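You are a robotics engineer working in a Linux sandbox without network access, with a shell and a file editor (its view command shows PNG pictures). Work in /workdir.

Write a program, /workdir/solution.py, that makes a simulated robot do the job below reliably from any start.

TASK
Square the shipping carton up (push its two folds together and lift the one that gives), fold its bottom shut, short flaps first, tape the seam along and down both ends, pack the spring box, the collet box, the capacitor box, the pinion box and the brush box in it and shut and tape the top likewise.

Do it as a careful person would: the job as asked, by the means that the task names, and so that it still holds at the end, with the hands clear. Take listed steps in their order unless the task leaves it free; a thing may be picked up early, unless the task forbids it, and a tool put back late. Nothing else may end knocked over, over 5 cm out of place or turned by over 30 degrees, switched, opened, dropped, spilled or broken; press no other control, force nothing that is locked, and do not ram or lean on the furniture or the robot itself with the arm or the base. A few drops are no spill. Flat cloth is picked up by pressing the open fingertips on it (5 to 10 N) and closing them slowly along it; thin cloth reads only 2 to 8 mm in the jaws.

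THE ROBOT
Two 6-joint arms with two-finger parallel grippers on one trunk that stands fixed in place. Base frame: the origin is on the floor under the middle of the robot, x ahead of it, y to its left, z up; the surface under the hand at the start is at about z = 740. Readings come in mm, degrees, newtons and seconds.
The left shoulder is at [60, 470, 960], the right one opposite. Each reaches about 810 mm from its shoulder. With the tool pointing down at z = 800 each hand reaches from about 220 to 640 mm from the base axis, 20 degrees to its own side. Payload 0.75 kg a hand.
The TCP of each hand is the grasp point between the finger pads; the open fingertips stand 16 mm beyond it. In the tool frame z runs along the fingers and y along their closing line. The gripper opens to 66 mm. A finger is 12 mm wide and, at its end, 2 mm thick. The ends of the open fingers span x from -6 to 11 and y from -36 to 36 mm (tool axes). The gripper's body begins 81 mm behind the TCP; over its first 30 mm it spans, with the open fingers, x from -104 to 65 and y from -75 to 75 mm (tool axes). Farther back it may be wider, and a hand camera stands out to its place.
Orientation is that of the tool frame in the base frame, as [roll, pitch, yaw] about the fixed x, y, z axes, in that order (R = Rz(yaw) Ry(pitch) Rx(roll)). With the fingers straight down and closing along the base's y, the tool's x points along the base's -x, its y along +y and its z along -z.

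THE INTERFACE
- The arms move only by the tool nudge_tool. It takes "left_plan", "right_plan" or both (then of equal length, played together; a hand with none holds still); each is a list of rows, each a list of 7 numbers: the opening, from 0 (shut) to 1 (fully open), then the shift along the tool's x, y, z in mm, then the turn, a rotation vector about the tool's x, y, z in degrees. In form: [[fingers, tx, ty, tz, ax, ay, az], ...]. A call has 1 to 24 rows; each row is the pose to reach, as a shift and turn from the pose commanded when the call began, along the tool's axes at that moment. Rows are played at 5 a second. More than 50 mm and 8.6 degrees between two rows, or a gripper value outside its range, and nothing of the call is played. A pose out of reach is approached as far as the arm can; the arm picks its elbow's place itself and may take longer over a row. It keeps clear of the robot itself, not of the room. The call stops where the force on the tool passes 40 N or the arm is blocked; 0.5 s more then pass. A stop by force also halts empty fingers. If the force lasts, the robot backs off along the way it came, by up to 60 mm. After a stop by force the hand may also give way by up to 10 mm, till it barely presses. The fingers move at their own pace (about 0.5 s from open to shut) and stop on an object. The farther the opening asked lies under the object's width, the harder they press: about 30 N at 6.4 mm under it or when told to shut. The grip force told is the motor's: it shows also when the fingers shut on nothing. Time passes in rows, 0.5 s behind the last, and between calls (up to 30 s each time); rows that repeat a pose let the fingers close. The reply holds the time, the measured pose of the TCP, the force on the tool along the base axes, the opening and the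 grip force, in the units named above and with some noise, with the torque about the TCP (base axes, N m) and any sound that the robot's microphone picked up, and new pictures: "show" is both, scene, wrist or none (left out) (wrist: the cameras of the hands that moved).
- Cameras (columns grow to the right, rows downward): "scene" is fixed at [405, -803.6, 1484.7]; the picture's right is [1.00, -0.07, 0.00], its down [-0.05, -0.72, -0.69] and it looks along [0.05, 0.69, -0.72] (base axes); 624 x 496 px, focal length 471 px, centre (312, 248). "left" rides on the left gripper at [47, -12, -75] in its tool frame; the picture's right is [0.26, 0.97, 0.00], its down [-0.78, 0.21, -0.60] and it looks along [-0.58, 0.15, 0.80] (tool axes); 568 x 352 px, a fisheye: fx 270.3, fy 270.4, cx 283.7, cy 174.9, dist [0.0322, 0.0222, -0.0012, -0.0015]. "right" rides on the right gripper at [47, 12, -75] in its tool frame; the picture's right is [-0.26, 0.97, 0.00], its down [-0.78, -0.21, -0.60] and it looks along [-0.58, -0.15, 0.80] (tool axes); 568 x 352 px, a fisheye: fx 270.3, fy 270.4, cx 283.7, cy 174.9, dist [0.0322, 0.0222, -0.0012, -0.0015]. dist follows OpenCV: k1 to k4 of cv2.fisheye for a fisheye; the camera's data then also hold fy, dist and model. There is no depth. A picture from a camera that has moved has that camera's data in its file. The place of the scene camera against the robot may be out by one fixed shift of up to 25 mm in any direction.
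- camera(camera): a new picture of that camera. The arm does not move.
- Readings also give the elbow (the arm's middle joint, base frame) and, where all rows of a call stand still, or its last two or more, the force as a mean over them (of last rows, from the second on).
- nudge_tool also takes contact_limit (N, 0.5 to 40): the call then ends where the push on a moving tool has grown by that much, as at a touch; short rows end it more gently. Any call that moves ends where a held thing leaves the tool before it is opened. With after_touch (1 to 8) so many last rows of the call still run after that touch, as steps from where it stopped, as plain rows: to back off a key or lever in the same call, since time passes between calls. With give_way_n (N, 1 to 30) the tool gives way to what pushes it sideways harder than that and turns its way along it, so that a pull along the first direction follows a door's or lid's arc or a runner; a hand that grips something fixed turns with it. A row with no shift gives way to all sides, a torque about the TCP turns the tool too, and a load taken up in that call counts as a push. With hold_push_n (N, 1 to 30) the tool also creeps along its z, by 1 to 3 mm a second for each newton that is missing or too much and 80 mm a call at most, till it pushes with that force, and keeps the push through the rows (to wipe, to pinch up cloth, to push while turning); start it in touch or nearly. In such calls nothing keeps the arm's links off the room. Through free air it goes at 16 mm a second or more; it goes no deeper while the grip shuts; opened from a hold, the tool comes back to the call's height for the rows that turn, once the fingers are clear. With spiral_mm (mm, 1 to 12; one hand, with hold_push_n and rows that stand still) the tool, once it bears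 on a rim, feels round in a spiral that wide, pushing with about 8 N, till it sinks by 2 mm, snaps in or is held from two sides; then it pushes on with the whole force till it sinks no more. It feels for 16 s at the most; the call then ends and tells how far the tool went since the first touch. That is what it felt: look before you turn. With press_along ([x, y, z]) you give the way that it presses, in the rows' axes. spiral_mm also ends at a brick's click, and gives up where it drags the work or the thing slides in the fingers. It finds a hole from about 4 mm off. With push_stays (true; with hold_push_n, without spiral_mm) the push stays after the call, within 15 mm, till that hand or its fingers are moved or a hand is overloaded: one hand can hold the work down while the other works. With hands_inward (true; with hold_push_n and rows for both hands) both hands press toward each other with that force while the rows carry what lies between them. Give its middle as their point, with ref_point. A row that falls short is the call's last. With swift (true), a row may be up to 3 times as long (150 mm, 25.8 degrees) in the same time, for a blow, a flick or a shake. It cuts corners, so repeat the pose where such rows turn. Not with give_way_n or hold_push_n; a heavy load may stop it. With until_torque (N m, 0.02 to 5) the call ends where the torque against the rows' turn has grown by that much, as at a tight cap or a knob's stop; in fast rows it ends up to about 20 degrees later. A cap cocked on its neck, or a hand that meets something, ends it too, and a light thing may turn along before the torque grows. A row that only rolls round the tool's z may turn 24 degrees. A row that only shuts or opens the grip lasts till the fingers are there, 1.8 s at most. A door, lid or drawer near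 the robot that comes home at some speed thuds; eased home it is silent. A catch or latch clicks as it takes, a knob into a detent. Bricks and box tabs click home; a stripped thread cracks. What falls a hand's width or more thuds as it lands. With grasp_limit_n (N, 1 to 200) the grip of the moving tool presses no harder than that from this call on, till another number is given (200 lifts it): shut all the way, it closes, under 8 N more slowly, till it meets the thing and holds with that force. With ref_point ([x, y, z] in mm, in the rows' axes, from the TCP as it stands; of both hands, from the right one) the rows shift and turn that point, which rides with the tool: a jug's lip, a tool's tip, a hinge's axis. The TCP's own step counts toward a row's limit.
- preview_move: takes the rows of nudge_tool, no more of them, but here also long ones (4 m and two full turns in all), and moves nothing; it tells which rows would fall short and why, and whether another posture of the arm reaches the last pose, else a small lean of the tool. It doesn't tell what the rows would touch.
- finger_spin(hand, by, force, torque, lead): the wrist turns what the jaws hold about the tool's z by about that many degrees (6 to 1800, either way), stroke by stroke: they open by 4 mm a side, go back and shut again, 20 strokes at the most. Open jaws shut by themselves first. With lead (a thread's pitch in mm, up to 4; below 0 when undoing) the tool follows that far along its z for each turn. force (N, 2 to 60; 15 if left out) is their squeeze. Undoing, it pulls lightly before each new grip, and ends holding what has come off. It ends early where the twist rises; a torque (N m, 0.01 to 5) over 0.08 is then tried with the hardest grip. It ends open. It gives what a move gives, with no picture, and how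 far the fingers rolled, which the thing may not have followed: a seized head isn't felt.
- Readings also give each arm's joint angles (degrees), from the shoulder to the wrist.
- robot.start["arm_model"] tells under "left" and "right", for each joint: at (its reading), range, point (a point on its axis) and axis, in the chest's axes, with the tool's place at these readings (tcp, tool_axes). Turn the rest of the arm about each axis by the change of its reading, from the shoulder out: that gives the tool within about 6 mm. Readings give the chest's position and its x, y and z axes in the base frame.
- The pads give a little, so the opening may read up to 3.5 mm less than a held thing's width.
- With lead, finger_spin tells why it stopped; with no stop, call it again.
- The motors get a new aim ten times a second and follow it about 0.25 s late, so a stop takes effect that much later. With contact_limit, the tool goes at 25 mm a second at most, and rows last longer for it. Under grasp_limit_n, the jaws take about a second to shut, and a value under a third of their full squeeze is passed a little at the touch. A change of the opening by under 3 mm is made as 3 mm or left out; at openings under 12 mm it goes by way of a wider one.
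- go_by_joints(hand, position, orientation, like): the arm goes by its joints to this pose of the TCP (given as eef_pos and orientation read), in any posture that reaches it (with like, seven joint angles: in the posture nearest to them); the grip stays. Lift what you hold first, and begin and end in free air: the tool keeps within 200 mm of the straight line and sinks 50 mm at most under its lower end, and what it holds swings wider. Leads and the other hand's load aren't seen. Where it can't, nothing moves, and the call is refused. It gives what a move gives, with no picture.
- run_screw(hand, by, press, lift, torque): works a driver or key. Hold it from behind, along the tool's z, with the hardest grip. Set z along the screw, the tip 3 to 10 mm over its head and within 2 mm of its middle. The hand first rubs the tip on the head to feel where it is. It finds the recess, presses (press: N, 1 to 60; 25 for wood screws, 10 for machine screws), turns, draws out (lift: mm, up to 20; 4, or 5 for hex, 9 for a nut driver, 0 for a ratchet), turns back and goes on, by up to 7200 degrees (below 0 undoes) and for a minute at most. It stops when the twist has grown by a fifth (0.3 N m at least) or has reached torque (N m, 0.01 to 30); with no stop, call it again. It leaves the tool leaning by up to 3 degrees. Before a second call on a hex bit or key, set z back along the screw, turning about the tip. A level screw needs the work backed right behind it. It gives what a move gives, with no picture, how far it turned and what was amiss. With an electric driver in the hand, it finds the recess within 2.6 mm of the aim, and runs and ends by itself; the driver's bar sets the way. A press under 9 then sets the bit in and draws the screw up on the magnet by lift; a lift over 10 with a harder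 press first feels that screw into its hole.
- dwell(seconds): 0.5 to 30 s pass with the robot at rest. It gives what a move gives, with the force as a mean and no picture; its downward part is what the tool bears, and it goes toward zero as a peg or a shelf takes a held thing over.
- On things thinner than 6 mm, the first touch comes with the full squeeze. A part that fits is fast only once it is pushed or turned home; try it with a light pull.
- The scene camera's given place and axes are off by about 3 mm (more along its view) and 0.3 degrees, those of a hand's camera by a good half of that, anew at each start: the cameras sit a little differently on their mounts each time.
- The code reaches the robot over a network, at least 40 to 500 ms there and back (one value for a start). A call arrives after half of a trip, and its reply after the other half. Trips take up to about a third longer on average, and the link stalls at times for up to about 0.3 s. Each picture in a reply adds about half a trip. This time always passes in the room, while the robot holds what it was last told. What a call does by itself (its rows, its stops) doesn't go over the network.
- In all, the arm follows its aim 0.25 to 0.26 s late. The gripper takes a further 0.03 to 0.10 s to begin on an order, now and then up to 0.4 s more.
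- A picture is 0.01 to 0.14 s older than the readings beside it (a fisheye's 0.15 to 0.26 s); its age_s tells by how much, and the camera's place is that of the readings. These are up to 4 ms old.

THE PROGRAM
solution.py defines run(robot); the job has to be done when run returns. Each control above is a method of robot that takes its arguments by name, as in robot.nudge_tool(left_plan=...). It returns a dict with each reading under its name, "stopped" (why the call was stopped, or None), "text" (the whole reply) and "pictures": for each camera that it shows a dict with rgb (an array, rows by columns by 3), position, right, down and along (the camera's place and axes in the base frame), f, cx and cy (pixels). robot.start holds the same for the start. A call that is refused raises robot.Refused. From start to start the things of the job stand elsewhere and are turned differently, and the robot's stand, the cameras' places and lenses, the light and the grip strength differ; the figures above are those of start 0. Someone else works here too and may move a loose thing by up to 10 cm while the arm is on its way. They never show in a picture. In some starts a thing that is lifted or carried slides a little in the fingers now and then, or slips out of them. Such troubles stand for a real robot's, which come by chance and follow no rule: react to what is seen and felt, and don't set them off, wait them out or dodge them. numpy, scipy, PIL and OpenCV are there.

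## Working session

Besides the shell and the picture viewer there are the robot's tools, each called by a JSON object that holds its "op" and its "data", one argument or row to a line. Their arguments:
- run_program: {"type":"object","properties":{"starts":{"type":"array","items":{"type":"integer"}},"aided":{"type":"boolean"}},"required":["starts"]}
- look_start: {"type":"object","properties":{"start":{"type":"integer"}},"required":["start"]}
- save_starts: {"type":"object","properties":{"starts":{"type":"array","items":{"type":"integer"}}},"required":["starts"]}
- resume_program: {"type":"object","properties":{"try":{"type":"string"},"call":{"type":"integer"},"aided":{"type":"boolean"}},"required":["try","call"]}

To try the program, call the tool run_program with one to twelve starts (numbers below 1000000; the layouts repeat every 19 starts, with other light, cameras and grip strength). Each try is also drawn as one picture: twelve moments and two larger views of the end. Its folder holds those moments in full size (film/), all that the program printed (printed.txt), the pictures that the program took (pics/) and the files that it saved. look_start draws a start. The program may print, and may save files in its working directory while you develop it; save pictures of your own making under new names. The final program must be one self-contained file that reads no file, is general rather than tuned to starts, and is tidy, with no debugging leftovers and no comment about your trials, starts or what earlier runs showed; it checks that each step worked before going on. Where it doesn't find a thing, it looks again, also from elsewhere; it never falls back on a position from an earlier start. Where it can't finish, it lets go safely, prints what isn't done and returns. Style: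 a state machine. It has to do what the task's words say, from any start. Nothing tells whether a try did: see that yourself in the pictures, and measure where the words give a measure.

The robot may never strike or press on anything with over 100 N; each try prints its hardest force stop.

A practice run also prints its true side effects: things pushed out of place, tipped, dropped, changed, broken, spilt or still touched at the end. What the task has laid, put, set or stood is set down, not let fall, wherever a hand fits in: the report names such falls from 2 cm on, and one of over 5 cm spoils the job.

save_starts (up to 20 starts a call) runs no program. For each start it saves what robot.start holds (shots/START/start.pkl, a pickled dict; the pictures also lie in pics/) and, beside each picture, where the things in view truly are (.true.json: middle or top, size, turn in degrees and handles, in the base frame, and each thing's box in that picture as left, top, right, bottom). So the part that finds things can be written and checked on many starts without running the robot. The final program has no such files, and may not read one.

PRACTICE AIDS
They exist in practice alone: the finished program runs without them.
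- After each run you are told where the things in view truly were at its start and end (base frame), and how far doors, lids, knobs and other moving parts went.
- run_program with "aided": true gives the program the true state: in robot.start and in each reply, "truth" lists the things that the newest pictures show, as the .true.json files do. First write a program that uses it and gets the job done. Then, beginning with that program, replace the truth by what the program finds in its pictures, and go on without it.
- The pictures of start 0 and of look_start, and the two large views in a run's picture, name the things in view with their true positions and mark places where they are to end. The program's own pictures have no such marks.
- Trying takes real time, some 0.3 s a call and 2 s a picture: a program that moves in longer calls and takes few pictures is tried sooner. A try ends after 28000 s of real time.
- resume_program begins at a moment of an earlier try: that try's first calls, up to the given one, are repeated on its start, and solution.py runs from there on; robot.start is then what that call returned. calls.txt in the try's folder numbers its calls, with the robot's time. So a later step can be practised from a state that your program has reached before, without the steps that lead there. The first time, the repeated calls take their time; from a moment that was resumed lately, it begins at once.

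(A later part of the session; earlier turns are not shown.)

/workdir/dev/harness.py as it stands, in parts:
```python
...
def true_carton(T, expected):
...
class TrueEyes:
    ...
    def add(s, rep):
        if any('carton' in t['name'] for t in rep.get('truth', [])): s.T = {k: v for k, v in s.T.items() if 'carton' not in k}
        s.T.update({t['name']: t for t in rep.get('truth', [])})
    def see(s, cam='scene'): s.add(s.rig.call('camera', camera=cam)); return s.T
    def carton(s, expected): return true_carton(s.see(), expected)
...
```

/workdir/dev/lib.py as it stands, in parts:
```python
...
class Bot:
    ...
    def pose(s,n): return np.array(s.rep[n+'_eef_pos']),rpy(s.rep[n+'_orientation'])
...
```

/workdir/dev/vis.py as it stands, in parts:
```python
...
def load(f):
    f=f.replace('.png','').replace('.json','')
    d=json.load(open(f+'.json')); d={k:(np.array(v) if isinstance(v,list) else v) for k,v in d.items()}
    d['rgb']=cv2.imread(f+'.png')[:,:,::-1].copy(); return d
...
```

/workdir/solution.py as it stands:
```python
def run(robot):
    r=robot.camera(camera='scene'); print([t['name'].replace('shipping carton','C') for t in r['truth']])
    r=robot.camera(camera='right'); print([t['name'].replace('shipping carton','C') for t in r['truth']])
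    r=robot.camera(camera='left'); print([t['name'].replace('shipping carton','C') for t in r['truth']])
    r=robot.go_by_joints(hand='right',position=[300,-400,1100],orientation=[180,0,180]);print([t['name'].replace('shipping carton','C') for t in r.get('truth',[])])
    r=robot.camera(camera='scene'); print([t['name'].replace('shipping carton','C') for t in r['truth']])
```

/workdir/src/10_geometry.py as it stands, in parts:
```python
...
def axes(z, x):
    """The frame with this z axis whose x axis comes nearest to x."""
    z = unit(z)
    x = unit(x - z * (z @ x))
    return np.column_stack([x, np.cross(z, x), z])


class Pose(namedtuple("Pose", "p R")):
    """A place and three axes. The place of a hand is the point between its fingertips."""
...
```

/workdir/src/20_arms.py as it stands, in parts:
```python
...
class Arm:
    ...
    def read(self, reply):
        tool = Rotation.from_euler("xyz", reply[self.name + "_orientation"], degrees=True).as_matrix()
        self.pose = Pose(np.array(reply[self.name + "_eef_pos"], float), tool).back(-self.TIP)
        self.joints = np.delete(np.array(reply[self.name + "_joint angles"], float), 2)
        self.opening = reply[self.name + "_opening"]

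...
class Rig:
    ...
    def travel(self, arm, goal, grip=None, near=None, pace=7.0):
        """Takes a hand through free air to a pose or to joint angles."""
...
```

```bash
cd /workdir && cat src/40_job.py
```

```text
# ---------------------------------------------------------------- the job

def pinch(flap, along, height, lean, facing):
    """The hand that takes a flap by its faces, leaning in the flap's plane."""
    return flap @ Pose(np.array([along, 0, height]), axes(-Z * cos(lean) - X * sin(lean), facing * X))


def leaning(place, toward, lean, front=-Z):
    """The hand whose wrist leans from the vertical toward a level direction, with its camera toward `front`."""
    return Pose(place, axes(-Z * cos(lean) - toward * sin(lean), front))


class Job:
    WORK, WORK_YAW = np.array([445.0, -160.0]), -45.0
    PARKED = np.array([-25, -45, 120, 0, 85, 0.0])

    def __init__(self, robot):
        self.rig = Rig(robot)
        self.left, self.right = self.rig.arms
        self.sides = {self.left: -1, self.right: 1}
        self.eyes = Eyes(self.rig)
        self.carton = self.gun = self.gun_home = self.gun_hold = None
        self.boxes = {}
        self.rig.obstacles = self.obstacles

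    def obstacles(self):
        blocks = self.carton.blocks() if self.carton else []
        if self.gun is not None and self.gun_hold is None:
            blocks.append(Block(self.gun, Gun.BODY.half))
        return blocks

    def park(self, *arms):
        for arm in arms:
            self.rig.travel(arm, self.PARKED, grip=1.0)

    def look(self, expected=None):
        self.carton = self.eyes.carton(expected or self.carton)
        return self.carton

    def at_work(self, carton, yaw=None):
        """The carton standing at the work place."""
        height = Carton.ON_BOTTOM if self.taped else Carton.ON_FLAPS
        return carton.moved(upright([*self.WORK, TABLE + height], self.WORK_YAW if yaw is None else yaw))

    taped = 0

    # ---- states

    def survey(self):
        self.park(*self.rig.arms)
        self.look()
        self.gun = self.gun_home = self.eyes.gun()
        self.boxes = self.eyes.boxes()
        return self.open_up

    def open_up(self):
        """Pushes the flat carton's folds together and lifts the right one till the short walls stand."""
        rig, left, right = self.rig, self.left, self.right
        carton = self.look()
        along, _, front = carton.pose.R.T
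        openings = {left: 3.0, right: 14.0}

        def nail(arm, place, lean=30):
            outward = self.sides[arm] * along
            return leaning(place + (openings[arm] / 2 + 2) * (outward * cos(lean) - Z * sin(lean)), outward, lean, front)

        def on_table(arm, place):
            return nail(arm, np.r_[place[:2], TABLE + (openings[arm] + 4) * sin(30)])

        spots = {arm: on_table(arm, carton.corner(side, side) + 14 * side * along) for arm, side in self.sides.items()}
        for arm, spot in spots.items():
            rig.begin(arm, {0: [spot + 70 * Z, spot]}, openings[arm] / 66)
        rig.move({arm: spot + 20 * Z for arm, spot in spots.items()})
        rig.settle(rig.arms)
        rig.move({arm: Goal(spot - 3 * Z, push=-3 * Z) for arm, spot in spots.items()}, step=8)
        stop, level = left.pose, right.pose.p[2] - spots[right].p[2]
        hinge = carton.corner(1, -1) + along * (along @ (stop.p - spots[left].p) - 12)
        hinge[2] = TABLE + Carton.BOARD + level

        def arc(angle, radius, force, lean=30):
            place = hinge + radius * (along * cos(angle) + Z * sin(angle)) + 3 * (along * sin(angle) - Z * cos(angle)) * (angle > 30)
            return Goal(nail(right, place, lean), push=-force * along)

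        def held(force):
            return Goal(stop, push=0.8 * force * along - 6 * Z)

        rig.move({left: held(6), right: arc(2, 150, 7)._replace(push=-7 * along - Z)}, step=8)
        rig.move({left: [held(8), held(20)], right: [arc(11, 150, 8), arc(11, 150, 19)]}, step=8)
        self.note("pushed")
        rig.move({left: [held(12), held(8), held(5)], right: [arc(20, 148, 12), arc(30, 146, 8), arc(45, 142, 5)]}, step=8)
        self.note("45")
        steps = [(60, 138, 3, 35), (75, 135, 3, 45), (88, 135, 3, 52)]
        rig.move({left: held(4), right: [arc(*step) for step in steps]}, step=10)
        self.note("88")
        rig.wait(8)
        rig.move({left: held(1), right: [arc(angle, 138, 0, 40) for angle in (70, 50, 30, 20)]}, step=12)
        rig.move({left: stop + 90 * Z - 25 * along, right: [arc(20, 185, 0, 40), arc(45, 230, 0, 35)]}, step=20)
        self.park(left, right)
        self.look(carton._replace(shear=34.0, pose=carton.pose + 38 * Z - 12 * along))
        return self.stand_up

    def stand_up(self):
        """Takes the lying carton by its upper bottom flap and stands it on its top flaps."""
        carton = self.carton
        self.carry(carton, self.at_work(carton, -75 - 18))
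        self.look(self.at_work(carton, -75 - 18)._replace(shear=48.0))
        return self.square_up

    def carry(self, carton, target):
        """Moves the carton by a long flap to where the target stands."""
        rig, arm, lying = self.rig, self.right, carton.pose.R[2, 2] < 0.5
        taken = Carton.LEFT if lying else Carton.RIGHT
        flap = carton.flap(taken)
        ways = {}
        for dip, lean, along, facing in itertools.product((25, 35, 45) if lying else (0,), (0, -20, 20, -40), (0, -45, 45), (1, -1)):
            hold = pinch(flap, along, 35, lean, facing).turned(flap.R[:, 0], -dip) - 0.3 * dip * Z
            goal = pinch(target.flap(taken), along, 35, lean, facing)
            height = goal.p[2] + (65 if lying else 20)
            ways[dip, lean, along, facing] = [hold.back(80), hold, hold + (height - hold.p[2]) * Z, goal + (height - goal.p[2]) * Z,
                                              goal, goal.back(75)]
        choice = rig.begin(arm, ways, 1.0)
        self.note(choice)
        _, hold, raised, above, goal, after = ways[choice]
        rig.move({arm: hold}, step=15)
        self.note("around")
        rig.move({arm: Goal(hold + choice[0] * Z, 0.0)}, step=8)
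        rig.jaws({arm: 0.0}, 2)
        self.note("pinched")
        rig.move({arm: [raised, above, goal + 8 * Z]}, step=18, sweep=5)
        self.note("carried")
        rig.move({arm: Goal(goal, push=-3 * Z)}, step=5)
        rig.jaws({arm: 0.5})
        rig.move({arm: after}, step=20)
        self.carton = target
        self.park(arm)

    def square_up(self):
        """Pushes the standing carton's folds together far past square, so that it springs back to square."""
        rig, carton = self.rig, self.carton
        diagonal = unit(carton.corner(1, 1) - carton.corner(-1, -1))

        def fork(arm, shear, dip, extra=0.0, force=0.0, opening=None):
            width = np.interp(shear, [50, 90, 120], [14, 30, 44])
            reach = norm(110 * X + 75 * heading(shear)) + (4 - width / 2 * cos(shear / 2)) / sin(shear / 2) + extra
            outward = self.sides[arm] * diagonal
            return Goal(leaning(carton.pose.p + reach * outward, outward, 90 - dip), (opening or width) / 66, -force * outward)

        dips = {}
        for arm in rig.arms:
            dips[arm] = rig.begin(arm, {dip: [fork(arm, carton.shear, dip, 50).pose + 40 * Z, fork(arm, 135, dip).pose]
                                        for dip in (20, 10, 30, 0)}, 0.8)
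        self.note(list(dips.values()))
        rig.move({arm: [fork(arm, carton.shear, dip, 45, opening=52), fork(arm, carton.shear, dip, 2, opening=52)]
                  for arm, dip in dips.items()}, step=15)
        rig.settle(rig.arms)
        rig.jaws({arm: fork(arm, carton.shear, dip).grip for arm, dip in dips.items()})
        self.note("forked")
        for shears in ([70, 85, 100], [112, 124, 136]):
            rig.move({arm: [fork(arm, shear, dip, force=shear / 30) for shear in shears] for arm, dip in dips.items()}, step=6)
            self.note(shears)
        rig.wait(12)
        rig.move({arm: [fork(arm, shear, dip) for shear in (120, 100, 80)] + [fork(arm, 80, dip, 45, opening=50)]
                  for arm, dip in dips.items()}, step=8)
        self.carton = carton._replace(shear=82.0, pose=upright(carton.pose.p, azimuth(diagonal) - 32))
        self.park(*rig.arms)
        self.look()
        return self.place

    def place(self):
        self.carry(self.carton, self.at_work(self.carton))
        self.look()
        return self.splay if self.taped else self.crease_short

    def crease_short(self):
        """Bends each short flap inward by pinching it and rolling the hand about its crease."""
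        rig, arm = self.rig, self.right
        for flap in (Carton.NEAR, Carton.FAR):
            carton = self.look()
            near = np.sign(carton.flap(flap).local(arm.shoulder)[0])

            def hand(bend, lean, facing):
                return pinch(carton.flap(flap, bend), -5 * near, 40, lean * near, facing * near)

            start = carton.bends[flap]
            choice = rig.begin(arm, {c: [hand(start, *c) + 80 * Z, hand(start, *c), hand(55, *c)]
                                     for c in itertools.product((15, 5, 25), (1, -1))}, 0.7)
            self.note(choice)
            rig.move({arm: hand(start, *choice)}, step=20)
            rig.jaws({arm: 0.0}, 5)
            rig.move({arm: [Goal(hand(bend, *choice), push=-10 * Z) for bend in np.linspace(start, 55, 5)]}, sweep=4)
            self.note("rolled")
            rig.wait(8)
            rig.move({arm: [hand(55, *choice), hand(33, *choice)]}, sweep=4)
            rig.jaws({arm: 0.35}, 3)
            rig.move({arm: [hand(33, *choice).back(60), hand(33, *choice).back(60) + 50 * Z]}, step=20)
            self.carton = carton.bent([flap], 30.0)
        self.park(arm)
        self.look()
        return self.fold_short

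    def fold_short(self):
        """Pushes both short flaps deep into the carton, so that they spring back to level."""
        rig, carton = self.rig, self.carton
        flaps = {self.left: Carton.NEAR, self.right: Carton.FAR}

        def finger(arm, bend, radius, force, lean):
            flap = carton.flap(flaps[arm], bend)
            outward = carton.wall(flaps[arm]).R[:, 1]
            return Goal(leaning(flap.at([0, 2, radius]), outward, lean), 0.0, -force * flap.R[:, 1])

        for arm in flaps:
            rig.begin(arm, {0: [finger(arm, -5, 110, 0, 42).pose, finger(arm, 137, 56, 0, 28).pose]}, 0.0)
        rig.move({arm: finger(arm, 8, 56, 0, 42) for arm in flaps})
        rig.settle(rig.arms, 3)
        steps = [(50, 60, 5, 42), (80, 56, 7, 40), (95, 56, 8, 36), (110, 56, 9, 33), (125, 56, 11, 30), (137, 56, 13, 28)]
        rig.move({arm: [finger(arm, *step) for step in steps] for arm in flaps}, step=10)
        self.note("deep")
        rig.wait(15)
        rig.move({arm: [finger(arm, 60, 52, 0, 38), finger(arm, 0, 130, 0, 42)] for arm in flaps}, step=14)
        self.carton = carton.bent(flaps.values(), 84.0)._replace(shear=90.0)
        self.park(*rig.arms)
        self.look()
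        return self.fold_long

    def long_finger(self, arm, bend, radius, force, slant, face=1):
        """A shut hand that pushes at the outer (face 1) or inner (-1) face of the long flap on its side."""
        carton, side = self.carton, -self.sides[arm]
        flap = carton.flap(Carton.LEFT if side > 0 else Carton.RIGHT, bend)
        along, across, _ = carton.pose.R.T
        lengthwise, outward = slant
        tool = -unit(Z + along * np.tan(np.radians(lengthwise)) + side * across * np.tan(np.radians(outward)))
        return Goal(Pose(flap.at([0, 2 * face, radius]) - 25 * along, axes(tool, -side * along)), 0.0, -force * face * flap.R[:, 1])

    SLANTS = {"left": [(-40, 20), (-45, 15), (-35, 25), (-50, 15)], "right": [(25, 25), (15, 30), (35, 20)]}

    def fold_long(self):
        """Pushes both long flaps down; they spring back to a gable."""
        rig, carton = self.rig, self.carton
        starts = {self.left: carton.bends[Carton.LEFT] - 22, self.right: carton.bends[Carton.RIGHT] - 22}
        slants = {}
        for arm, start in starts.items():
            slants[arm] = rig.begin(arm, {slant: [self.long_finger(arm, start, 100, 0, slant).pose + 40 * Z,
                                                  self.long_finger(arm, start, 55, 0, slant).pose,
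                                                  self.long_finger(arm, 90, 55, 0, slant).pose] for slant in self.SLANTS[arm.name]}, 0.0)
        self.note(list(slants.values()))
        rig.move({arm: [self.long_finger(arm, start, radius, 0, slants[arm]) for radius in (100, 55)] for arm, start in starts.items()})
        rig.settle(rig.arms, 3)
        for bends in ((starts[self.left] + 22, 30), (45, 90)):
            rig.move({arm: [self.long_finger(arm, bend, 55, np.interp(bend, [0, 90], [2, 9]), slants[arm])
                            for bend in np.linspace(*bends, 4)] for arm in starts}, step=8)
            self.note(bends)
        rig.wait(12)
        rig.move({arm: [self.long_finger(arm, bend, radius, 0, slants[arm]) for bend, radius in ((65, 55), (35, 58), (10, 120))]
                  for arm in starts}, step=12)
        self.carton = carton.bent([Carton.LEFT, Carton.RIGHT], 53.0)
        self.park(*rig.arms)
        self.look()
        return self.take_gun

    def gun_grip(self, slope, skew=0):
        """The hand's pose in the gun's frame."""
        return Pose(np.array([-50.0, -17, -14]), turn(Z, skew) @ axes(X * cos(slope) - Z * sin(slope), X))

    def take_gun(self):
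        rig, arm = self.rig, self.right
        self.gun = self.eyes.gun()
        ways = {skew: [(self.gun @ self.gun_grip(55, skew)).back(back) for back in (110, 0)] + [self.gun @ self.gun_grip(55, skew) + 150 * Z]
                for skew in (0, 5, -5, 10, -10)}
        skew = rig.begin(arm, ways, 1.0)
        self.note(skew)
        _, hold, raised = ways[skew]
        rig.move({arm: hold.back(50)})
        rig.settle([arm])
        rig.move({arm: hold}, step=12)
        rig.settle([arm])
        rig.jaws({arm: 0.0}, 5)
        self.note("gripped")
        self.gun_hold = self.gun_grip(33)
        arm.load = (Gun.WEIGHT, self.gun_hold.local([20, 0, 0]))
        arm.cargo = np.column_stack([self.gun_hold.local(Gun.BALLS[:, :3]), Gun.BALLS[:, 3]])
        rig.move({arm: raised}, step=10)
        self.gun_hold = self.eyes.gun_hold(self.gun_hold)
        return self.tape

    def roller(self, along, height, lean, push=NO_PUSH):
        """The goal that brings the gun's roller to a place over the seam."""
        lid = self.carton.lid
        attitude = lid.R @ axes(-Y, X * sin(lean) - Z * cos(lean))
        gun = Pose(lid.at([along, 0, height]) - attitude @ Gun.ROLLER, attitude)
        return Goal(gun @ self.gun_hold, 0.0, lid.R @ push)

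    def tape(self):
        rig, left, right, lid = self.rig, self.left, self.right, self.carton.lid
        along, across, _ = lid.R.T
        end, radius = Carton.LENGTH / 2 + Carton.BOARD, Gun.ROLLER_RADIUS

        def round_edge(side, angle, lean, force):
            normal = side * X * cos(angle) + Z * sin(angle)
            return self.roller(side * end + radius * normal[0], radius * normal[2], lean, -force * normal)

        first = [self.roller(end + radius, -55, 8, -4 * X), *[round_edge(1, angle, 10, 5) for angle in (0, 45, 90)],
                 self.roller(20, radius, 15, -6 * Z)]
        second = [self.roller(-50, radius, 35, -6 * Z), *[round_edge(-1, angle, 50, 5) for angle in (90, 45, 0)],
                  self.roller(-end - radius, -55, 52, 4 * X)]
        approach = [self.roller(end + 45, 70, 8), self.roller(end + 35, -55, 8)]
        rig.begin(right, {0: [goal.pose for goal in approach + first + second]})
        self.gun_hold = self.eyes.gun_hold(self.gun_hold)
        press = leaning(lid.at([-60, 0, 0]), lid.R @ heading(150), 45)
        rig.begin(left, {0: [press + 95 * Z, press]}, 1.0)
        rig.move({left: [press + 55 * Z, Goal(press + 35 * Z, push=-7 * Z), Goal(press, push=-18 * Z)]}, step=8)
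        self.note("held")
        rig.move({right: approach}, step=15)
        self.note("down")
        for goal in first:
            rig.move({right: goal}, step=6)
            self.note("roll")
        aside = leaning(lid.at([-10, 58, 0]), lid.R @ heading(135), 45)
        rig.move({left: [Goal(press + 25 * Z), Goal(aside + 25 * Z, 0.0), Goal(aside, push=-10 * Z)]}, step=12)
        self.note("aside")
        for goal in second:
            rig.move({right: goal}, step=6, sweep=2.5)
            self.note("roll")
        rig.move({right: [self.roller(-end - 50, -55, 45), self.roller(-end - 90, 40, 30)]}, step=12)
        self.note("cut")
        rig.move({left: aside + 100 * Z})
        self.carton = self.carton.bent([Carton.LEFT, Carton.RIGHT], 90.0)
        self.taped += 1
        self.park(left)
        return self.put_gun

    def put_gun(self):
        rig, arm = self.rig, self.right
        ways = {skew: [self.gun_home @ self.gun_grip(55, skew) + 150 * Z, self.gun_home @ self.gun_grip(55, skew)]
                for skew in (0, 5, -5, 10, -10)}
        _, down = ways[rig.begin(arm, ways)]
        rig.move({arm: down + 3 * Z}, step=8)
        self.note("down")
        arm.load, arm.cargo, self.gun_hold = None, np.zeros((0, 4)), None
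        rig.move({arm: down}, step=5)
        rig.jaws({arm: 0.8})
        rig.move({arm: down.back(110)}, step=15)
        self.gun = self.gun_home
        self.park(arm)
        self.gun = self.eyes.gun()
        self.look()
        return self.turn_over if self.taped == 1 else None

    def turn_over(self):
        """Squeezes the carton between both hands at its ends and rolls it onto its bottom."""
        rig, carton = self.rig, self.carton
        rest = Carton.ON_BOTTOM - Carton.ON_FLAPS
        stages = [(0, 0, carton.yaw, 25, 25), (20, 0, carton.yaw / 2 - 45, 25, 12), (60, 0, -90, 10, 0), (75, 45, -90, 0, 0),
                  (75, 90, -90, 0, 0), (75, 135, -90, 10, 0), (45, 180, -90, 20, 0), (rest + 12, 180, -90, 25, 0), (rest, 180, -90, 25, 0)]

        def hand(arm, stage, sense, facing, extra=0.0):
            rise, roll, yaw, dip, swing = stage
            side = self.sides[arm]
            body = upright(carton.pose.p + rise * Z, yaw) @ Pose(np.zeros(3), turn(X, sense * roll))
            tool = axes(-side * X * cos(dip * cos(roll)) - Z * sin(dip * cos(roll)), facing * Z)
            return body @ Pose(np.array([side * (114 + 30 * sin(swing) + extra), 0, -22]), turn(Z, -swing) @ tool)

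        def way(arm, sense, facing):
            return [hand(arm, stages[0], sense, facing, 40) + 30 * Z] + [hand(arm, stage, sense, facing) for stage in stages]

        sense = max((1, -1), key=lambda s: min(max(arm.ease(way(arm, s, f))[0] for f in (1, -1)) for arm in rig.arms))
        facings = {arm: rig.begin(arm, {f: way(arm, sense, f) for f in (1, -1)}, 0.9) for arm in rig.arms}
        self.note((sense, list(facings.values())))

        def goals(stages, force, extra=0.0):
            return {arm: [Goal(hand(arm, stage, sense, facings[arm], extra), push=-force * side * heading(stage[2])) for stage in stages]
                    for arm, side in self.sides.items()}

        rig.move(goals(stages[:1], 0, 25))
        rig.settle(rig.arms, 3)
        rig.move(goals(stages[:1], 9), step=6)
        self.note("squeezed")
        for stage in stages[1:]:
            rig.move(goals([stage], 9), step=10, sweep=5)
            self.note(stage)
        rig.move(goals(stages[-1:], 0, 30), step=6)
        rig.move({arm: arm.target + 120 * Z for arm in rig.arms})
        self.carton = Carton(upright(carton.pose.p + rest * Z, -90), 90.0, (0.0,) * 4 + (90.0,) * 4)
        self.park(*rig.arms)
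        self.look()
        return self.place

    def splay(self):
        """Spreads the long flaps so that a hand fits in."""
        rig, carton = self.rig, self.carton
        slants = {}
        for arm in rig.arms:
            slants[arm] = rig.begin(arm, {slant: [self.long_finger(arm, 15, 55, 0, slant, -1).pose + 70 * Z,
                                                  self.long_finger(arm, -85, 55, 0, slant, -1).pose]
                                          for slant in {"left": [(-38, 0), (-45, 0)], "right": [(30, 5), (20, 5)]}[arm.name]}, 0.0)
        rig.move({arm: self.long_finger(arm, 15, 55, 0, slants[arm], -1) for arm in rig.arms})
        rig.settle(rig.arms, 3)
        for bends in ((0, -40), (-55, -85)):
            rig.move({arm: [self.long_finger(arm, bend, 55, np.interp(-bend, [0, 90], [2, 7]), slants[arm], -1)
                            for bend in np.linspace(*bends, 4)] for arm in rig.arms}, step=8)
            self.note(bends)
        rig.wait(12)
        rig.move({arm: [self.long_finger(arm, bend, radius, 0, slants[arm], -1) for bend, radius in ((-60, 55), (-30, 58), (-10, 130))]
                  for arm in rig.arms}, step=12)
        self.carton = carton.bent([Carton.LEFT, Carton.RIGHT], -50.0)
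        self.park(*rig.arms)
        self.look()
        return self.crease_short

    def note(self, what):
        pass


def run(robot):
    state = Job(robot).survey
    while state:
        state = state()
```

```bash
cd /workdir && cat dev/build.py dev/harness.py dev/dry2.py
```

```text
"""build.py [final] | build.py dev [key=value ...]   keys: resume=RUN:STATE[#n] stop=STATE truth=0/1"""
import sys,glob,pickle,os
src=''.join(open(f).read() for f in sorted(glob.glob('/workdir/src/*.py')))
a=sys.argv[1:]
if a and a[0]=='dev':
    cfg=dict(x.split('=',1) for x in a[1:])
    if 'resume' in cfg:
        run,name=cfg['resume'].split(':'); run=glob.glob(f'/workdir/runs/{run}*')[0]
        fs=sorted(glob.glob(f'{run}/ck_*_{name}.pkl')) or sorted(glob.glob(f'{run}/ck_{name}_*.pkl'))
        cfg['resume']=fs[int(cfg.get('nth',0))]; print('try',run[9:],'call',int(os.path.basename(cfg['resume']).split('_')[1]))
    src+='\n\nCFG = '+repr(cfg)+'\n'+open('/workdir/dev/harness.py').read()
open('/workdir/solution.py','w').write(src)
compile(src,'solution.py','exec')
import pickle, sys, time
np.set_printoptions(suppress=True, precision=1, linewidth=200)
class Counted:
    def __init__(s, robot, n=0): s._r, s.n, s.start, s.Refused, s.last, s.heard = robot, n, robot.start, robot.Refused, robot.start, []
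    def __getattr__(s, name):
        if name.startswith('__'): raise AttributeError(name)
        def f(**kw):
            s.n += 1
            rep = getattr(s._r, name)(**kw)
            if 'left_eef_pos' in rep: s.last = rep
            for l in rep['text'].split('\n'):
                if 'heard' in l and (not s.heard or s.heard[-1] != l): s.heard.append(l)
                if 'out of reach' in l or 'would meet' in l: print('!!', s.n, l[:160])
            if rep.get('stopped'): print('!! STOP', s.n, rep['stopped'][:160])
            return rep
        return f
def true_carton(T, expected):
    g = lambda n: T.get('shipping carton' + n)
    def fit(shear):
        c = Carton(Pose(np.zeros(3), np.eye(3)), shear, (0.0,) * 8); A, B = [], []
        for i, n in enumerate([' right', ' back', ' left', ' front']):
            w = g(n + ' wall' if i < 3 else '')
            if w: A.append(c.wall(i).p); B.append(w['centre'])
            for j, e in enumerate([' bottom flap', ' top flap']):
                if g(n + e):
                    f = c.flap(i + 4 * j); A += [f.p, f.at([60, 0, 0])]; B += [g(n + e)['pivot'], np.array(g(n + e)['pivot']) + 60 * np.array(g(n + e)['axis'])]
        A, B = np.array(A), np.array(B); R = Rotation.align_vectors(B - B.mean(0), A - A.mean(0))[0].as_matrix(); p = B.mean(0) - R @ A.mean(0)
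        return np.abs(A @ R.T + p - B).mean(), R, p
    lw = g(' left wall') or g(' right wall')
    shear = lw['now'] if lw else optimize.minimize_scalar(lambda a: fit(a)[0], bounds=(1, 140)).x
    err, R, p = fit(shear)
    if err > 2: print('TRUTH FIT', err)
    names = [' right', ' back', ' left', ' front']; ends = [' bottom flap', ' top flap']
    if R[2, 2] < -0.7:
        R = R @ turn(X, 180); shear = 180 - shear; names = [' right', ' front', ' left', ' back']; ends = ends[::-1]
    old = expected.bends if expected else (0.0,) * 8
    return Carton(Pose(p, R), shear, tuple(g(n + e)['now'] if g(n + e) else old[4 * j + i] for j, e in enumerate(ends) for i, n in enumerate(names)))
def show(c):
    tilt = np.degrees(np.arccos(np.clip(abs(c.pose.R[2]).max(), 0, 1)))
    return f"C{c.pose.p.round().astype(int)} y{c.yaw:.0f} t{tilt:.0f} w{c.shear:.0f} b" + '/'.join(f'{b:.0f}' for b in c.bends[:4])
class TrueEyes:
    def __init__(s, rig):
        s.rig, s.T = rig, {}
        s.add(rig.robot.start)
    def add(s, rep):
        if any('carton' in t['name'] for t in rep.get('truth', [])): s.T = {k: v for k, v in s.T.items() if 'carton' not in k}
        s.T.update({t['name']: t for t in rep.get('truth', [])})
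    def see(s, cam='scene'): s.add(s.rig.call('camera', camera=cam)); return s.T
    def carton(s, expected): return true_carton(s.see(), expected)
    def gun(s):
        s.see()
        if 'red tape gun' not in s.T:
            s.rig.travel(s.rig.right, Pose(np.array([420, -500, 1000.]), axes(-Z, -X))); s.see('right')
        t = s.T['red tape gun']; return upright(t['centre'], t['yaw'])
    def boxes(s):
        s.see(); return {n: upright(s.T[n + ' box']['centre'], s.T[n + ' box']['yaw']) for n in BOXES if n + ' box' in s.T}
    def gun_pose(s, guess):
        t = s.see('right')['red tape gun']; c, h = np.array(t['centre']), np.array(t['handles'][0])
        a = axes(np.array([-94., -17, 0]), Y); b = axes(h - c, guess.R[:, 1])
        return Pose(c, b @ a.T)
    def gun_hold(s, guess):
        hand = s.rig.right.pose; hold = s.gun_pose(hand @ guess.inverse()).inverse() @ hand
        print('   hold', hold.p, 'z', hold.R[:, 2] * 100, 'slope %.0f' % azimuth([hold.R[0, 2], -hold.R[2, 2]]))
        return hold
if CFG.get('truth', '1') == '1': Eyes = TrueEyes
def note(job, what):
    rig = job.rig; out = f'#{rig.robot.n} {what} '
    out += ' '.join(f"{a.name[0]}{(a.pose.p - a.target.p).round().astype(int)}o{a.opening:.0f}" for a in rig.arms if np.abs(a.aim - job.PARKED).max() > 1)
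    if CFG.get('notes', '1') == '1':
        E = TrueEyes(rig); E.see()
        try: c = true_carton(E.T, job.carton); out += ' ' + show(c)
        except Exception as e: c = None
        if job.gun_hold is not None and c:
            out += f" roller{c.lid.local(E.gun_pose(job.right.pose @ job.gun_hold.inverse()).at(Gun.ROLLER)).round().astype(int)}"
    print(out, *[h[:40] for h in rig.robot.heard]); rig.robot.heard.clear()
Job.note = note
def save(job, name):
    rig = job.rig; robot, obs = rig.robot, rig.obstacles; rig.robot = rig.obstacles = None
    pickle.dump(job, open(f'ck_{robot.n:04d}_{name}.pkl', 'wb')); rig.robot, rig.obstacles = robot, obs
class Loader(pickle.Unpickler):
    def find_class(s, m, n): return globals()[n] if n in globals() and not m.startswith(('numpy', 'scipy', 'builtins')) else super().find_class(m, n)
def run(robot):
    import types
    m = sys.modules.get(Job.__module__)
    if m is None or getattr(m, 'Job', None) is not Job:
        m = sys.modules[Job.__module__] = types.ModuleType(Job.__module__); m.__dict__.update(globals())
    if 'resume' in CFG:
        _, n, name = CFG['resume'].split('/')[-1][:-4].split('_', 2)
        job = Loader(open(CFG['resume'], 'rb')).load(); job.rig.robot = Counted(robot, int(n)); job.rig.obstacles = job.obstacles
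        state = getattr(job, CFG.get('at', name))
    else:
        job = Job(Counted(robot)); state = job.survey
    while state:
        save(job, state.__name__)
        print(f"== #{job.rig.robot.n} t={job.rig.robot.last['clock']:.0f} {state.__name__}", show(job.carton) if job.carton else '')
        if state.__name__ == CFG.get('stop') and job.rig.robot.n > int(n if 'resume' in CFG else 0): break
        state = state()
"""kinematic dry run: dry2.py start [WORKx WORKy yaw]"""
import sys,glob,pickle,json
exec(''.join(open(f).read() for f in sorted(glob.glob('/workdir/src/*.py'))))
np.set_printoptions(suppress=True, precision=0, linewidth=200)
def truth(s):
    T={}
    for c in('scene','left','right'):
        for t in json.load(open(f'/workdir/shots/{s}/pics/000_{c}.true.json'))['things']: T[t['name']]=t
    return T
class FakeRobot:
    class Refused(Exception): pass
    def __init__(s,n): s.start=pickle.load(open(f'/workdir/shots/{n}/start.pkl','rb'))
class Eyes:
    def __init__(s,rig): s.rig=rig
    def carton(s,e):
        if e: return e
        t=T.get('shipping carton',dict(centre=[425,-205,742],yaw=-113)); R=axes(-turn(Z,t['yaw'])@Y,heading(t['yaw']))
        return Carton(Pose(np.array(t['centre'])+R@[75,4.6,0],R),2.0,(0.0,)*8)
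    def gun(s):
        t=T.get('red tape gun',dict(centre=[620,-520,769],yaw=5)); return upright(t['centre'],t['yaw'])
    def boxes(s): return {n:upright(T[n+' box']['centre'],T[n+' box']['yaw']) for n in BOXES if n+' box' in T}
    def gun_hold(s,g): return g
st={}; DBG=__import__('os').environ.get('DBG')
def upd(k,v,f=min): st[k]=f(st.get(k,v),v)
def play(rig,tracks,**o):
    for knots in zip(*tracks.values()):
        for a,(q,g,p) in zip(tracks,knots):
            upd(a.name[0]+'jump',np.abs(q-a.aim).max(),max); a.aim,a.grip,a.push=q,g,p; a.joints=q; a.pose=a.forward(q); a.synced=True
            upd(a.name[0]+'lim',a.margin(q)); upd(a.name[0]+'q5',abs(q[4]))
            b=a.balls(q); upd(a.name[0]+'z',(b[4:,2]-b[4:,3]).min()-TABLE); upd(a.name[0]+'bench',(gap(a.BENCH,b[:,:3])-b[:,3]).min())
            if DBG and (gap(a.BENCH,b[:,:3])-b[:,3]).min()<0: print(a.name,q,a.pose.p,(gap(a.BENCH,b[:,:3])-b[:,3]).argmin(),b[(gap(a.BENCH,b[:,:3])-b[:,3]).argmin()])
            if job.carton: upd(a.name[0]+'cart',min((gap(k,b[4:10,:3])-b[4:10,3]).min() for k in job.carton.blocks()[:4]))
        A,B=[a.balls(a.aim) for a in rig.arms]; skip=[0,1,2,3]
        A=np.delete(A,skip,0); upd('arms',(np.linalg.norm(A[:,None,:3]-B[4:,:3],axis=2)-B[4:,3]-A[:,3:]).min())
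Rig.play=play; Rig.call=lambda *a,**k:None
def sync(rig,a,q): a.aim=a.joints=q; a.pose=a.forward(q); a.synced=True; upd(a.name[0]+'flips',st.get(a.name[0]+'flips',0)+1,max)
Rig.sync=sync
wr=Arm.within_reach
def within(a,p):
    r=wr(a,p)
    if sys._getframe(1).f_code.co_name not in('solve','ease','<listcomp>'): upd(a.name[0]+'lean',r.angle_to(p),max)
    return r
Arm.within_reach=within
Job.note=lambda j,w: notes.append(w) if not isinstance(w,str) else None
def dry(n,verbose=True):
    global T,job,notes
    T=truth(n); job=Job(FakeRobot(n)); state=job.survey
    while state:
        st.clear(); notes=[]; name=state.__name__
        try: state=state()
        except Setback as e: print(n,name,'FAIL',e); return
        if verbose: print(f'{name:13s}',' '.join(f'{k}={v:.0f}' for k,v in sorted(st.items()) if not(k.endswith(('lim','bench','cart','z','q5','arms')) and v>30 or k.endswith('lean') and v<1 or k.endswith('jump') and v<20)),notes[:2])
if __name__=='__main__':
    if len(sys.argv)>2: Job.WORK=np.array([float(v) for v in sys.argv[2:4]]); Job.WORK_YAW=float(sys.argv[4])
    dry(int(sys.argv[1]))
```

```bash
cd /workdir && ls runs | tail -8 && cat solution.py && cat runs/064*/printed.txt | head -40; python - <<'E'
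import json
for c in ('scene','left','right'):
    T=json.load(open(f'/workdir/shots/18/pics/000_{c}.true.json'))
    print(c,[t['name'] for t in T['things']])
T=json.load(open(f'/workdir/shots/18/pics/000_scene.true.json'))
for t in T['things'][:16]: print(t)
E
```

```text
059_start18
060_start18
061_start26
061_start3
061_start49
062_start18
063_start18
064_start18
def run(robot):
    r=robot.camera(camera='scene'); print([t['name'].replace('shipping carton','C') for t in r['truth']])
    r=robot.camera(camera='right'); print([t['name'].replace('shipping carton','C') for t in r['truth']])
    r=robot.camera(camera='left'); print([t['name'].replace('shipping carton','C') for t in r['truth']])
    r=robot.go_by_joints(hand='right',position=[300,-400,1100],orientation=[180,0,180]);print([t['name'].replace('shipping carton','C') for t in r.get('truth',[])])
    r=robot.camera(camera='scene'); print([t['name'].replace('shipping carton','C') for t in r['truth']])
['C', 'spring box', 'C inside', 'collet box', 'capacitor box', 'pinion box', 'brush box']
['C', 'spring box', 'C inside', 'collet box', 'capacitor box', 'pinion box', 'brush box']
['spring box', 'C inside', 'collet box', 'capacitor box', 'pinion box', 'brush box']
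['spring box', 'C inside', 'collet box', 'capacitor box', 'pinion box', 'brush box', 'C right bottom flap', 'C back bottom flap', 'C right wall', 'C back wall']
['spring box', 'C inside', 'collet box', 'capacitor box', 'pinion box', 'brush box', 'C right bottom flap', 'C back bottom flap', 'C right wall', 'C back wall']
scene ['shipping carton', 'spring box', 'shipping carton inside', 'collet box', 'capacitor box', 'pinion box', 'brush box', 'shipping carton front bottom flap', 'shipping carton back bottom flap', 'shipping carton left bottom flap', 'shipping carton right bottom flap', 'shipping carton left wall', 'shipping carton back wall', 'shipping carton right wall', 'shipping carton front top flap', 'shipping carton left top flap']
left ['shipping carton', 'spring box', 'shipping carton inside', 'collet box', 'capacitor box', 'pinion box', 'brush box', 'shipping carton front bottom flap', 'shipping carton back bottom flap', 'shipping carton left bottom flap', 'shipping carton right bottom flap', 'shipping carton left wall', 'shipping carton back wall', 'shipping carton right wall', 'shipping carton front top flap', 'shipping carton left top flap']
right ['shipping carton', 'spring box', 'shipping carton inside', 'collet box', 'capacitor box', 'pinion box', 'brush box', 'shipping carton front bottom flap', 'shipping carton back bottom flap', 'shipping carton left bottom flap', 'shipping carton right bottom flap', 'shipping carton left wall', 'shipping carton back wall', 'shipping carton right wall', 'shipping carton front top flap', 'shipping carton left top flap']
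{'name': 'shipping carton', 'centre': [463.0, -45.0, 742.0], 'size': [220.0, 96.0, 4.0], 'yaw': -90.0, 'tilt': 0, 'foot_top_z': [740.0, 743.0]}
{'name': 'spring box', 'centre': [440.0, 269.0, 753.0], 'size': [60.0, 40.0, 26.0], 'yaw': -82.0, 'tilt': 0, 'foot_top_z': [740.0, 766.0], 'box': [272, 181, 298, 209]}
{'name': 'shipping carton inside', 'top': [421.0, -45.0, 818.0], 'size': [208.0, 138.0], 'yaw': -90.0}
{'name': 'collet box', 'centre': [370.0, 283.0, 755.0], 'size': [70.0, 42.0, 30.0], 'yaw': -106.0, 'tilt': 0, 'foot_top_z': [740.0, 770.0], 'box': [240, 179, 265, 209]}
{'name': 'capacitor box', 'centre': [462.0, 148.0, 756.0], 'size': [66.0, 46.0, 32.0], 'yaw': -169.0, 'tilt': 0, 'foot_top_z': [740.0, 772.0], 'box': [285, 211, 324, 244]}
{'name': 'pinion box', 'centre': [515.0, 281.0, 758.0], 'size': [50.0, 50.0, 36.0], 'yaw': -7.0, 'tilt': 0, 'foot_top_z': [740.0, 776.0], 'box': [306, 172, 331, 200]}
{'name': 'brush box', 'centre': [593.0, 277.0, 752.0], 'size': [56.0, 36.0, 24.0], 'yaw': 98.0, 'tilt': 0, 'foot_top_z': [740.0, 764.0], 'box': [341, 173, 366, 198]}
{'name': 'shipping carton front bottom flap', 'centre': [377.0, -44.0, 742.0], 'handles': [[347.0, -9.0, 742.0]], 'moves': 'turns', 'axis': [0.01, 1.0, 0.0], 'pivot': [415.0, -45.0, 742.0], 'now': 0.0, 'shut_open': [90.0, 0.0], 'box': [247, 269, 299, 327]}
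{'name': 'shipping carton back bottom flap', 'centre': [376.0, -194.0, 751.0], 'handles': [[346.0, -230.0, 751.0]], 'moves': 'turns', 'axis': [-0.01, -1.0, 0.0], 'pivot': [414.0, -195.0, 751.0], 'now': 0.0, 'shut_open': [90.0, 0.0], 'box': [254, 321, 325, 452]}
{'name': 'shipping carton left bottom flap', 'centre': [381.0, -9.0, 748.0], 'handles': [[351.0, -33.0, 749.0]], 'moves': 'turns', 'axis': [-0.01, -1.0, 0.03], 'pivot': [419.0, -10.0, 748.0], 'now': 0.0, 'shut_open': [90.0, 0.0], 'box': [249, 262, 302, 326]}
{'name': 'shipping carton right bottom flap', 'centre': [380.0, -229.0, 744.0], 'handles': [[350.0, -205.0, 744.0]], 'moves': 'turns', 'axis': [0.01, 1.0, -0.03], 'pivot': [418.0, -230.0, 744.0], 'now': -0.0, 'shut_open': [90.0, 0.0], 'box': [272, 443, 324, 454]}
{'name': 'shipping carton left wall', 'centre': [463.0, -10.0, 748.0], 'moves': 'turns', 'axis': [-1.0, 0.01, 0.0], 'pivot': [463.0, -85.0, 749.0], 'now': 2.0, 'shut_open': [90.0, 0.0], 'box': [289, 255, 355, 319]}
{'name': 'shipping carton back wall', 'centre': [462.0, -195.0, 751.0], 'moves': 'turns', 'axis': [-1.0, 0.01, 0.0], 'pivot': [462.0, -305.0, 749.0], 'now': 178.0, 'shut_open': [90.0, 0.0], 'box': [299, 312, 396, 446]}
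{'name': 'shipping carton right wall', 'centre': [462.0, -230.0, 744.0], 'moves': 'turns', 'axis': [-1.0, 0.01, 0.0], 'pivot': [463.0, -155.0, 743.0], 'now': 2.0, 'shut_open': [90.0, 0.0], 'box': [327, 434, 393, 447]}
{'name': 'shipping carton front top flap', 'centre': [550.0, -45.0, 742.0], 'handles': [[579.0, -46.0, 742.0]], 'moves': 'turns', 'axis': [-0.01, -1.0, 0.0], 'pivot': [511.0, -45.0, 742.0], 'now': 0.0, 'shut_open': [90.0, 0.0], 'box': [358, 253, 399, 313]}
{'name': 'shipping carton left top flap', 'centre': [546.0, -10.0, 748.0], 'handles': [[576.0, -10.0, 748.0]], 'moves': 'turns', 'axis': [0.01, 1.0, -0.03], 'pivot': [508.0, -10.0, 748.0], 'now': 0.0, 'shut_open': [90.0, 0.0], 'box': [336, 252, 398, 312]}
```

```bash
cd /workdir && cat dev/vis.py dev/mont.py dev/crop.py dev/an8.py; ls runs/063* runs/062*; cat runs/063*/printed.txt | tail -20
```

```text
import numpy as np, json, cv2
from lib import *
def load(f):
    f=f.replace('.png','').replace('.json','')
    d=json.load(open(f+'.json')); d={k:(np.array(v) if isinstance(v,list) else v) for k,v in d.items()}
    d['rgb']=cv2.imread(f+'.png')[:,:,::-1].copy(); return d
def camR(c):
    M=np.c_[c['right'],c['down'],c['along']]; u,_,v=np.linalg.svd(M); return u@v
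def proj(c,P,R=None,t=None):
    R=camR(c) if R is None else R; t=c['position'] if t is None else t
    v=(np.atleast_2d(P)-t)@R
    if 'dist' in c:
        r=np.hypot(v[:,0],v[:,1])+1e-9; th=np.arctan2(r,v[:,2]); k=c['dist']; t2=np.minimum(th,1.6)**2
        d=th*(1+t2*(k[0]+t2*(k[1]+t2*(k[2]+t2*k[3]))))
        return np.c_[c['cx']+c['f']*d*v[:,0]/r,c['cy']+c['fy']*d*v[:,1]/r]
    return np.c_[c['cx']+c['f']*v[:,0]/v[:,2],c['cy']+c['f']*v[:,1]/v[:,2]]
def rays(c,uv,R=None):
    R=camR(c) if R is None else R; uv=np.atleast_2d(uv).astype(float)
    x=(uv[:,0]-c['cx'])/c['f']; y=(uv[:,1]-c['cy'])/c.get('fy',c['f'])
    if 'dist' in c:
        d=np.hypot(x,y)+1e-9; th=d.copy(); k=c['dist']
        for i in range(12):
            t2=th*th; th=d/(1+t2*(k[0]+t2*(k[1]+t2*(k[2]+t2*k[3]))))
        v=np.c_[np.sin(th)*x/d,np.sin(th)*y/d,np.cos(th)]
    else:
        v=np.c_[x,y,np.ones(len(x))]; v/=np.linalg.norm(v,axis=1)[:,None]
    return v@R.T
def onplane(c,uv,z,R=None,t=None):
    t=c['position'] if t is None else t
    r=rays(c,uv,R); return t+r*((z-t[2])/r[:,2])[:,None]
def draw(im,c,segs,col=(0,255,0),s=1,R=None,t=None):
    for a,b in segs:
        uv=proj(c,np.linspace(a,b,12),R,t)
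        if np.abs(uv).max()<5000: cv2.polylines(im,[np.round((uv+0.5)*s*16-8).astype(np.int32)],False,col,1,cv2.LINE_AA,4)
def boxsegs(c,size,yaw):
    R=Rz(yaw); h=np.array(size)/2; P=lambda a,b,d:np.array(c)+R@(h*[a,b,d]); S=[]
    for a,b,a2,b2 in((1,1,1,-1),(1,-1,-1,-1),(-1,-1,-1,1),(-1,1,1,1)):
        S+=[(P(a,b,1),P(a2,b2,1)),(P(a,b,-1),P(a2,b2,-1)),(P(a,b,1),P(a,b,-1))]
    return S
def truthsegs(th):
    S=[]
    for t in th:
        if t['name'].endswith(' box'): S+=boxsegs(t['centre'],t['size'],t['yaw'])
        if t['name']=='shipping carton':
            S+=boxsegs(np.array(t['centre'])+Rz(t['yaw'])@[75,0,9],[370,246,0],t['yaw'])
    return S
import sys,glob
from PIL import Image, ImageDraw
def mont(files,out,cols=3,scale=1.0):
    ims=[Image.open(f).convert('RGB') for f in files]
    w=int(max(i.width for i in ims)*scale); h=int(max(i.height for i in ims)*scale)
    rows=(len(ims)+cols-1)//cols
    M=Image.new('RGB',(w*min(cols,len(ims)),h*rows))
    for j,(im,f) in enumerate(zip(ims,files)):
        im=im.resize((int(im.width*scale),int(im.height*scale)),Image.LANCZOS)
        ImageDraw.Draw(im).text((3,3),f.split('/')[-1],fill=(255,255,0))
        M.paste(im,((j%cols)*w,(j//cols)*h))
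    M.save(out)
if __name__=='__main__':
    mont(sys.argv[4:],sys.argv[1],int(sys.argv[2]),float(sys.argv[3]))
import sys
from PIL import Image, ImageDraw
out,cols,s,box=sys.argv[1],int(sys.argv[2]),float(sys.argv[3]),[int(v) for v in sys.argv[4].split(',')]
fs=sys.argv[5:]; w,h=int((box[2]-box[0])*s),int((box[3]-box[1])*s)
M=Image.new('RGB',(w*min(cols,len(fs)),h*((len(fs)+cols-1)//cols)))
for j,f in enumerate(fs):
    im=Image.open(f).convert('RGB').crop(box).resize((w,h),Image.LANCZOS); ImageDraw.Draw(im).text((3,3),f.split('/')[-1],fill=(255,255,0)); M.paste(im,(j%cols*w,j//cols*h))
M.save(out)
from dry2 import *
r=FakeRobot(18); L,R=Arm('left',r.start),Arm('right',r.start)
def hand(side,stage,sense,facing,W=(445,-160)):
    rise,roll,yaw,dip,swing=stage
    body=upright([*W,864+rise],yaw)@Pose(np.zeros(3),turn(X,sense*roll)); tilt=dip*cos(roll)
    return body@Pose(np.array([side*(114+28*abs(sin(swing))),0,-22]),turn(Z,-swing)@axes(-side*X*cos(tilt)-Z*sin(tilt),facing*Z))
for y1 in(-75,-85,-95):
  for d0,sw in((0,0),(10,0),(10,-15),(10,15),(25,0),(25,15),(25,25),(32,15),(32,0)):
    st=[(0,0,-45,d0,sw),(20,0,(y1-45)/2,d0,sw/2),(60,0,y1,10,0),(75,45,y1,0,0),(75,90,y1,0,0),(75,135,y1,10,0),(45,180,y1,20,0),(-73,180,y1,25,0)]
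    print(y1,d0,sw,[[round(a.ease([hand(s,x,sense,f) for x in st])[0]) for sense in(1,-1) for f in(1,-1)] for a,s in((L,-1),(R,1))])
runs/062_start18:
calls.txt
ck_0000_survey.pkl
film
film.png
pics
printed.txt
solution.py

runs/063_start18:
calls.txt
ck_0000_survey.pkl
film
film.png
pics
printed.txt
solution.py
    self.carton = self.eyes.carton(expected or self.carton)
                  ~~~~~~~~~~~~~~~~^^^^^^^^^^^^^^^^^^^^^^^^^
  File "solution.py", line 987, in carton
    def carton(s, expected): return true_carton(s.see(), expected)
                                    ~~~~~~~~~~~^^^^^^^^^^^^^^^^^^^
  File "solution.py", line 968, in true_carton
    shear = lw['now'] if lw else optimize.minimize_scalar(lambda a: fit(a)[0], bounds=(1, 140)).x
                                 ~~~~~~~~~~~~~~~~~~~~~~~~^^^^^^^^^^^^^^^^^^^^^^^^^^^^^^^^^^^^^^
    res = _minimize_scalar_bounded(fun, bounds, args, **options)
    fx = func(x, *args)
  File "solution.py", line 968, in <lambda>
    shear = lw['now'] if lw else optimize.minimize_scalar(lambda a: fit(a)[0], bounds=(1, 140)).x
                                                                    ~~~^^^
  File "solution.py", line 965, in fit
    A, B = np.array(A), np.array(B); R = Rotation.align_vectors(B - B.mean(0), A - A.mean(0))[0].as_matrix(); p = B.mean(0) - R @ A.mean(0)
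                                         ~~~~~~~~~~~~~~~~~~~~~~^^^^^^^^^^^^^^^^^^^^^^^^^^^^^^
  File "scipy/spatial/transform/_rotation.pyx", line 3560, in scipy.spatial.transform._rotation.Rotation.align_vectors
ValueError: Cannot align zero length primary vectors
```

```bash
cd /workdir && python - <<'E'
s=open('dev/harness.py').read()
s=s.replace("""    def carton(s, expected): return true_carton(s.see(), expected)
""","""    def carton(s, expected):
        s.add(s.rig.robot.last); at = expected.pose.p if expected else np.array([440., -200, 750])
        if not s.T.get('shipping carton inside'): s.see()
        if sum('flap' in n for n in s.T) < 6:
            arm = s.rig.right if s.rig.right.load is None else s.rig.left
            s.rig.travel(arm, Pose(np.array([at[0] - 110, at[1] + (-60 if arm is s.rig.right else 160), 1040.]), axes(-Z, -X))); s.add(s.rig.robot.last)
            if sum('flap' in n for n in s.T) < 6: s.see()
        return true_carton(s.T, expected)
""")
s=s.replace("E = TrueEyes(rig); E.see()","E = TrueEyes(rig); E.add(rig.robot.last)")
s=s.replace("""        if any('carton' in t['name'] for t in rep.get('truth', [])): s.T = {k: v for k, v in s.T.items() if 'carton' not in k}
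""","""        s.T = {k: v for k, v in s.T.items() if 'carton' not in k}
""")
open('dev/harness.py','w').write(s)
E
python dev/build.py dev stop=crease_short
```

```text
(no output)
```

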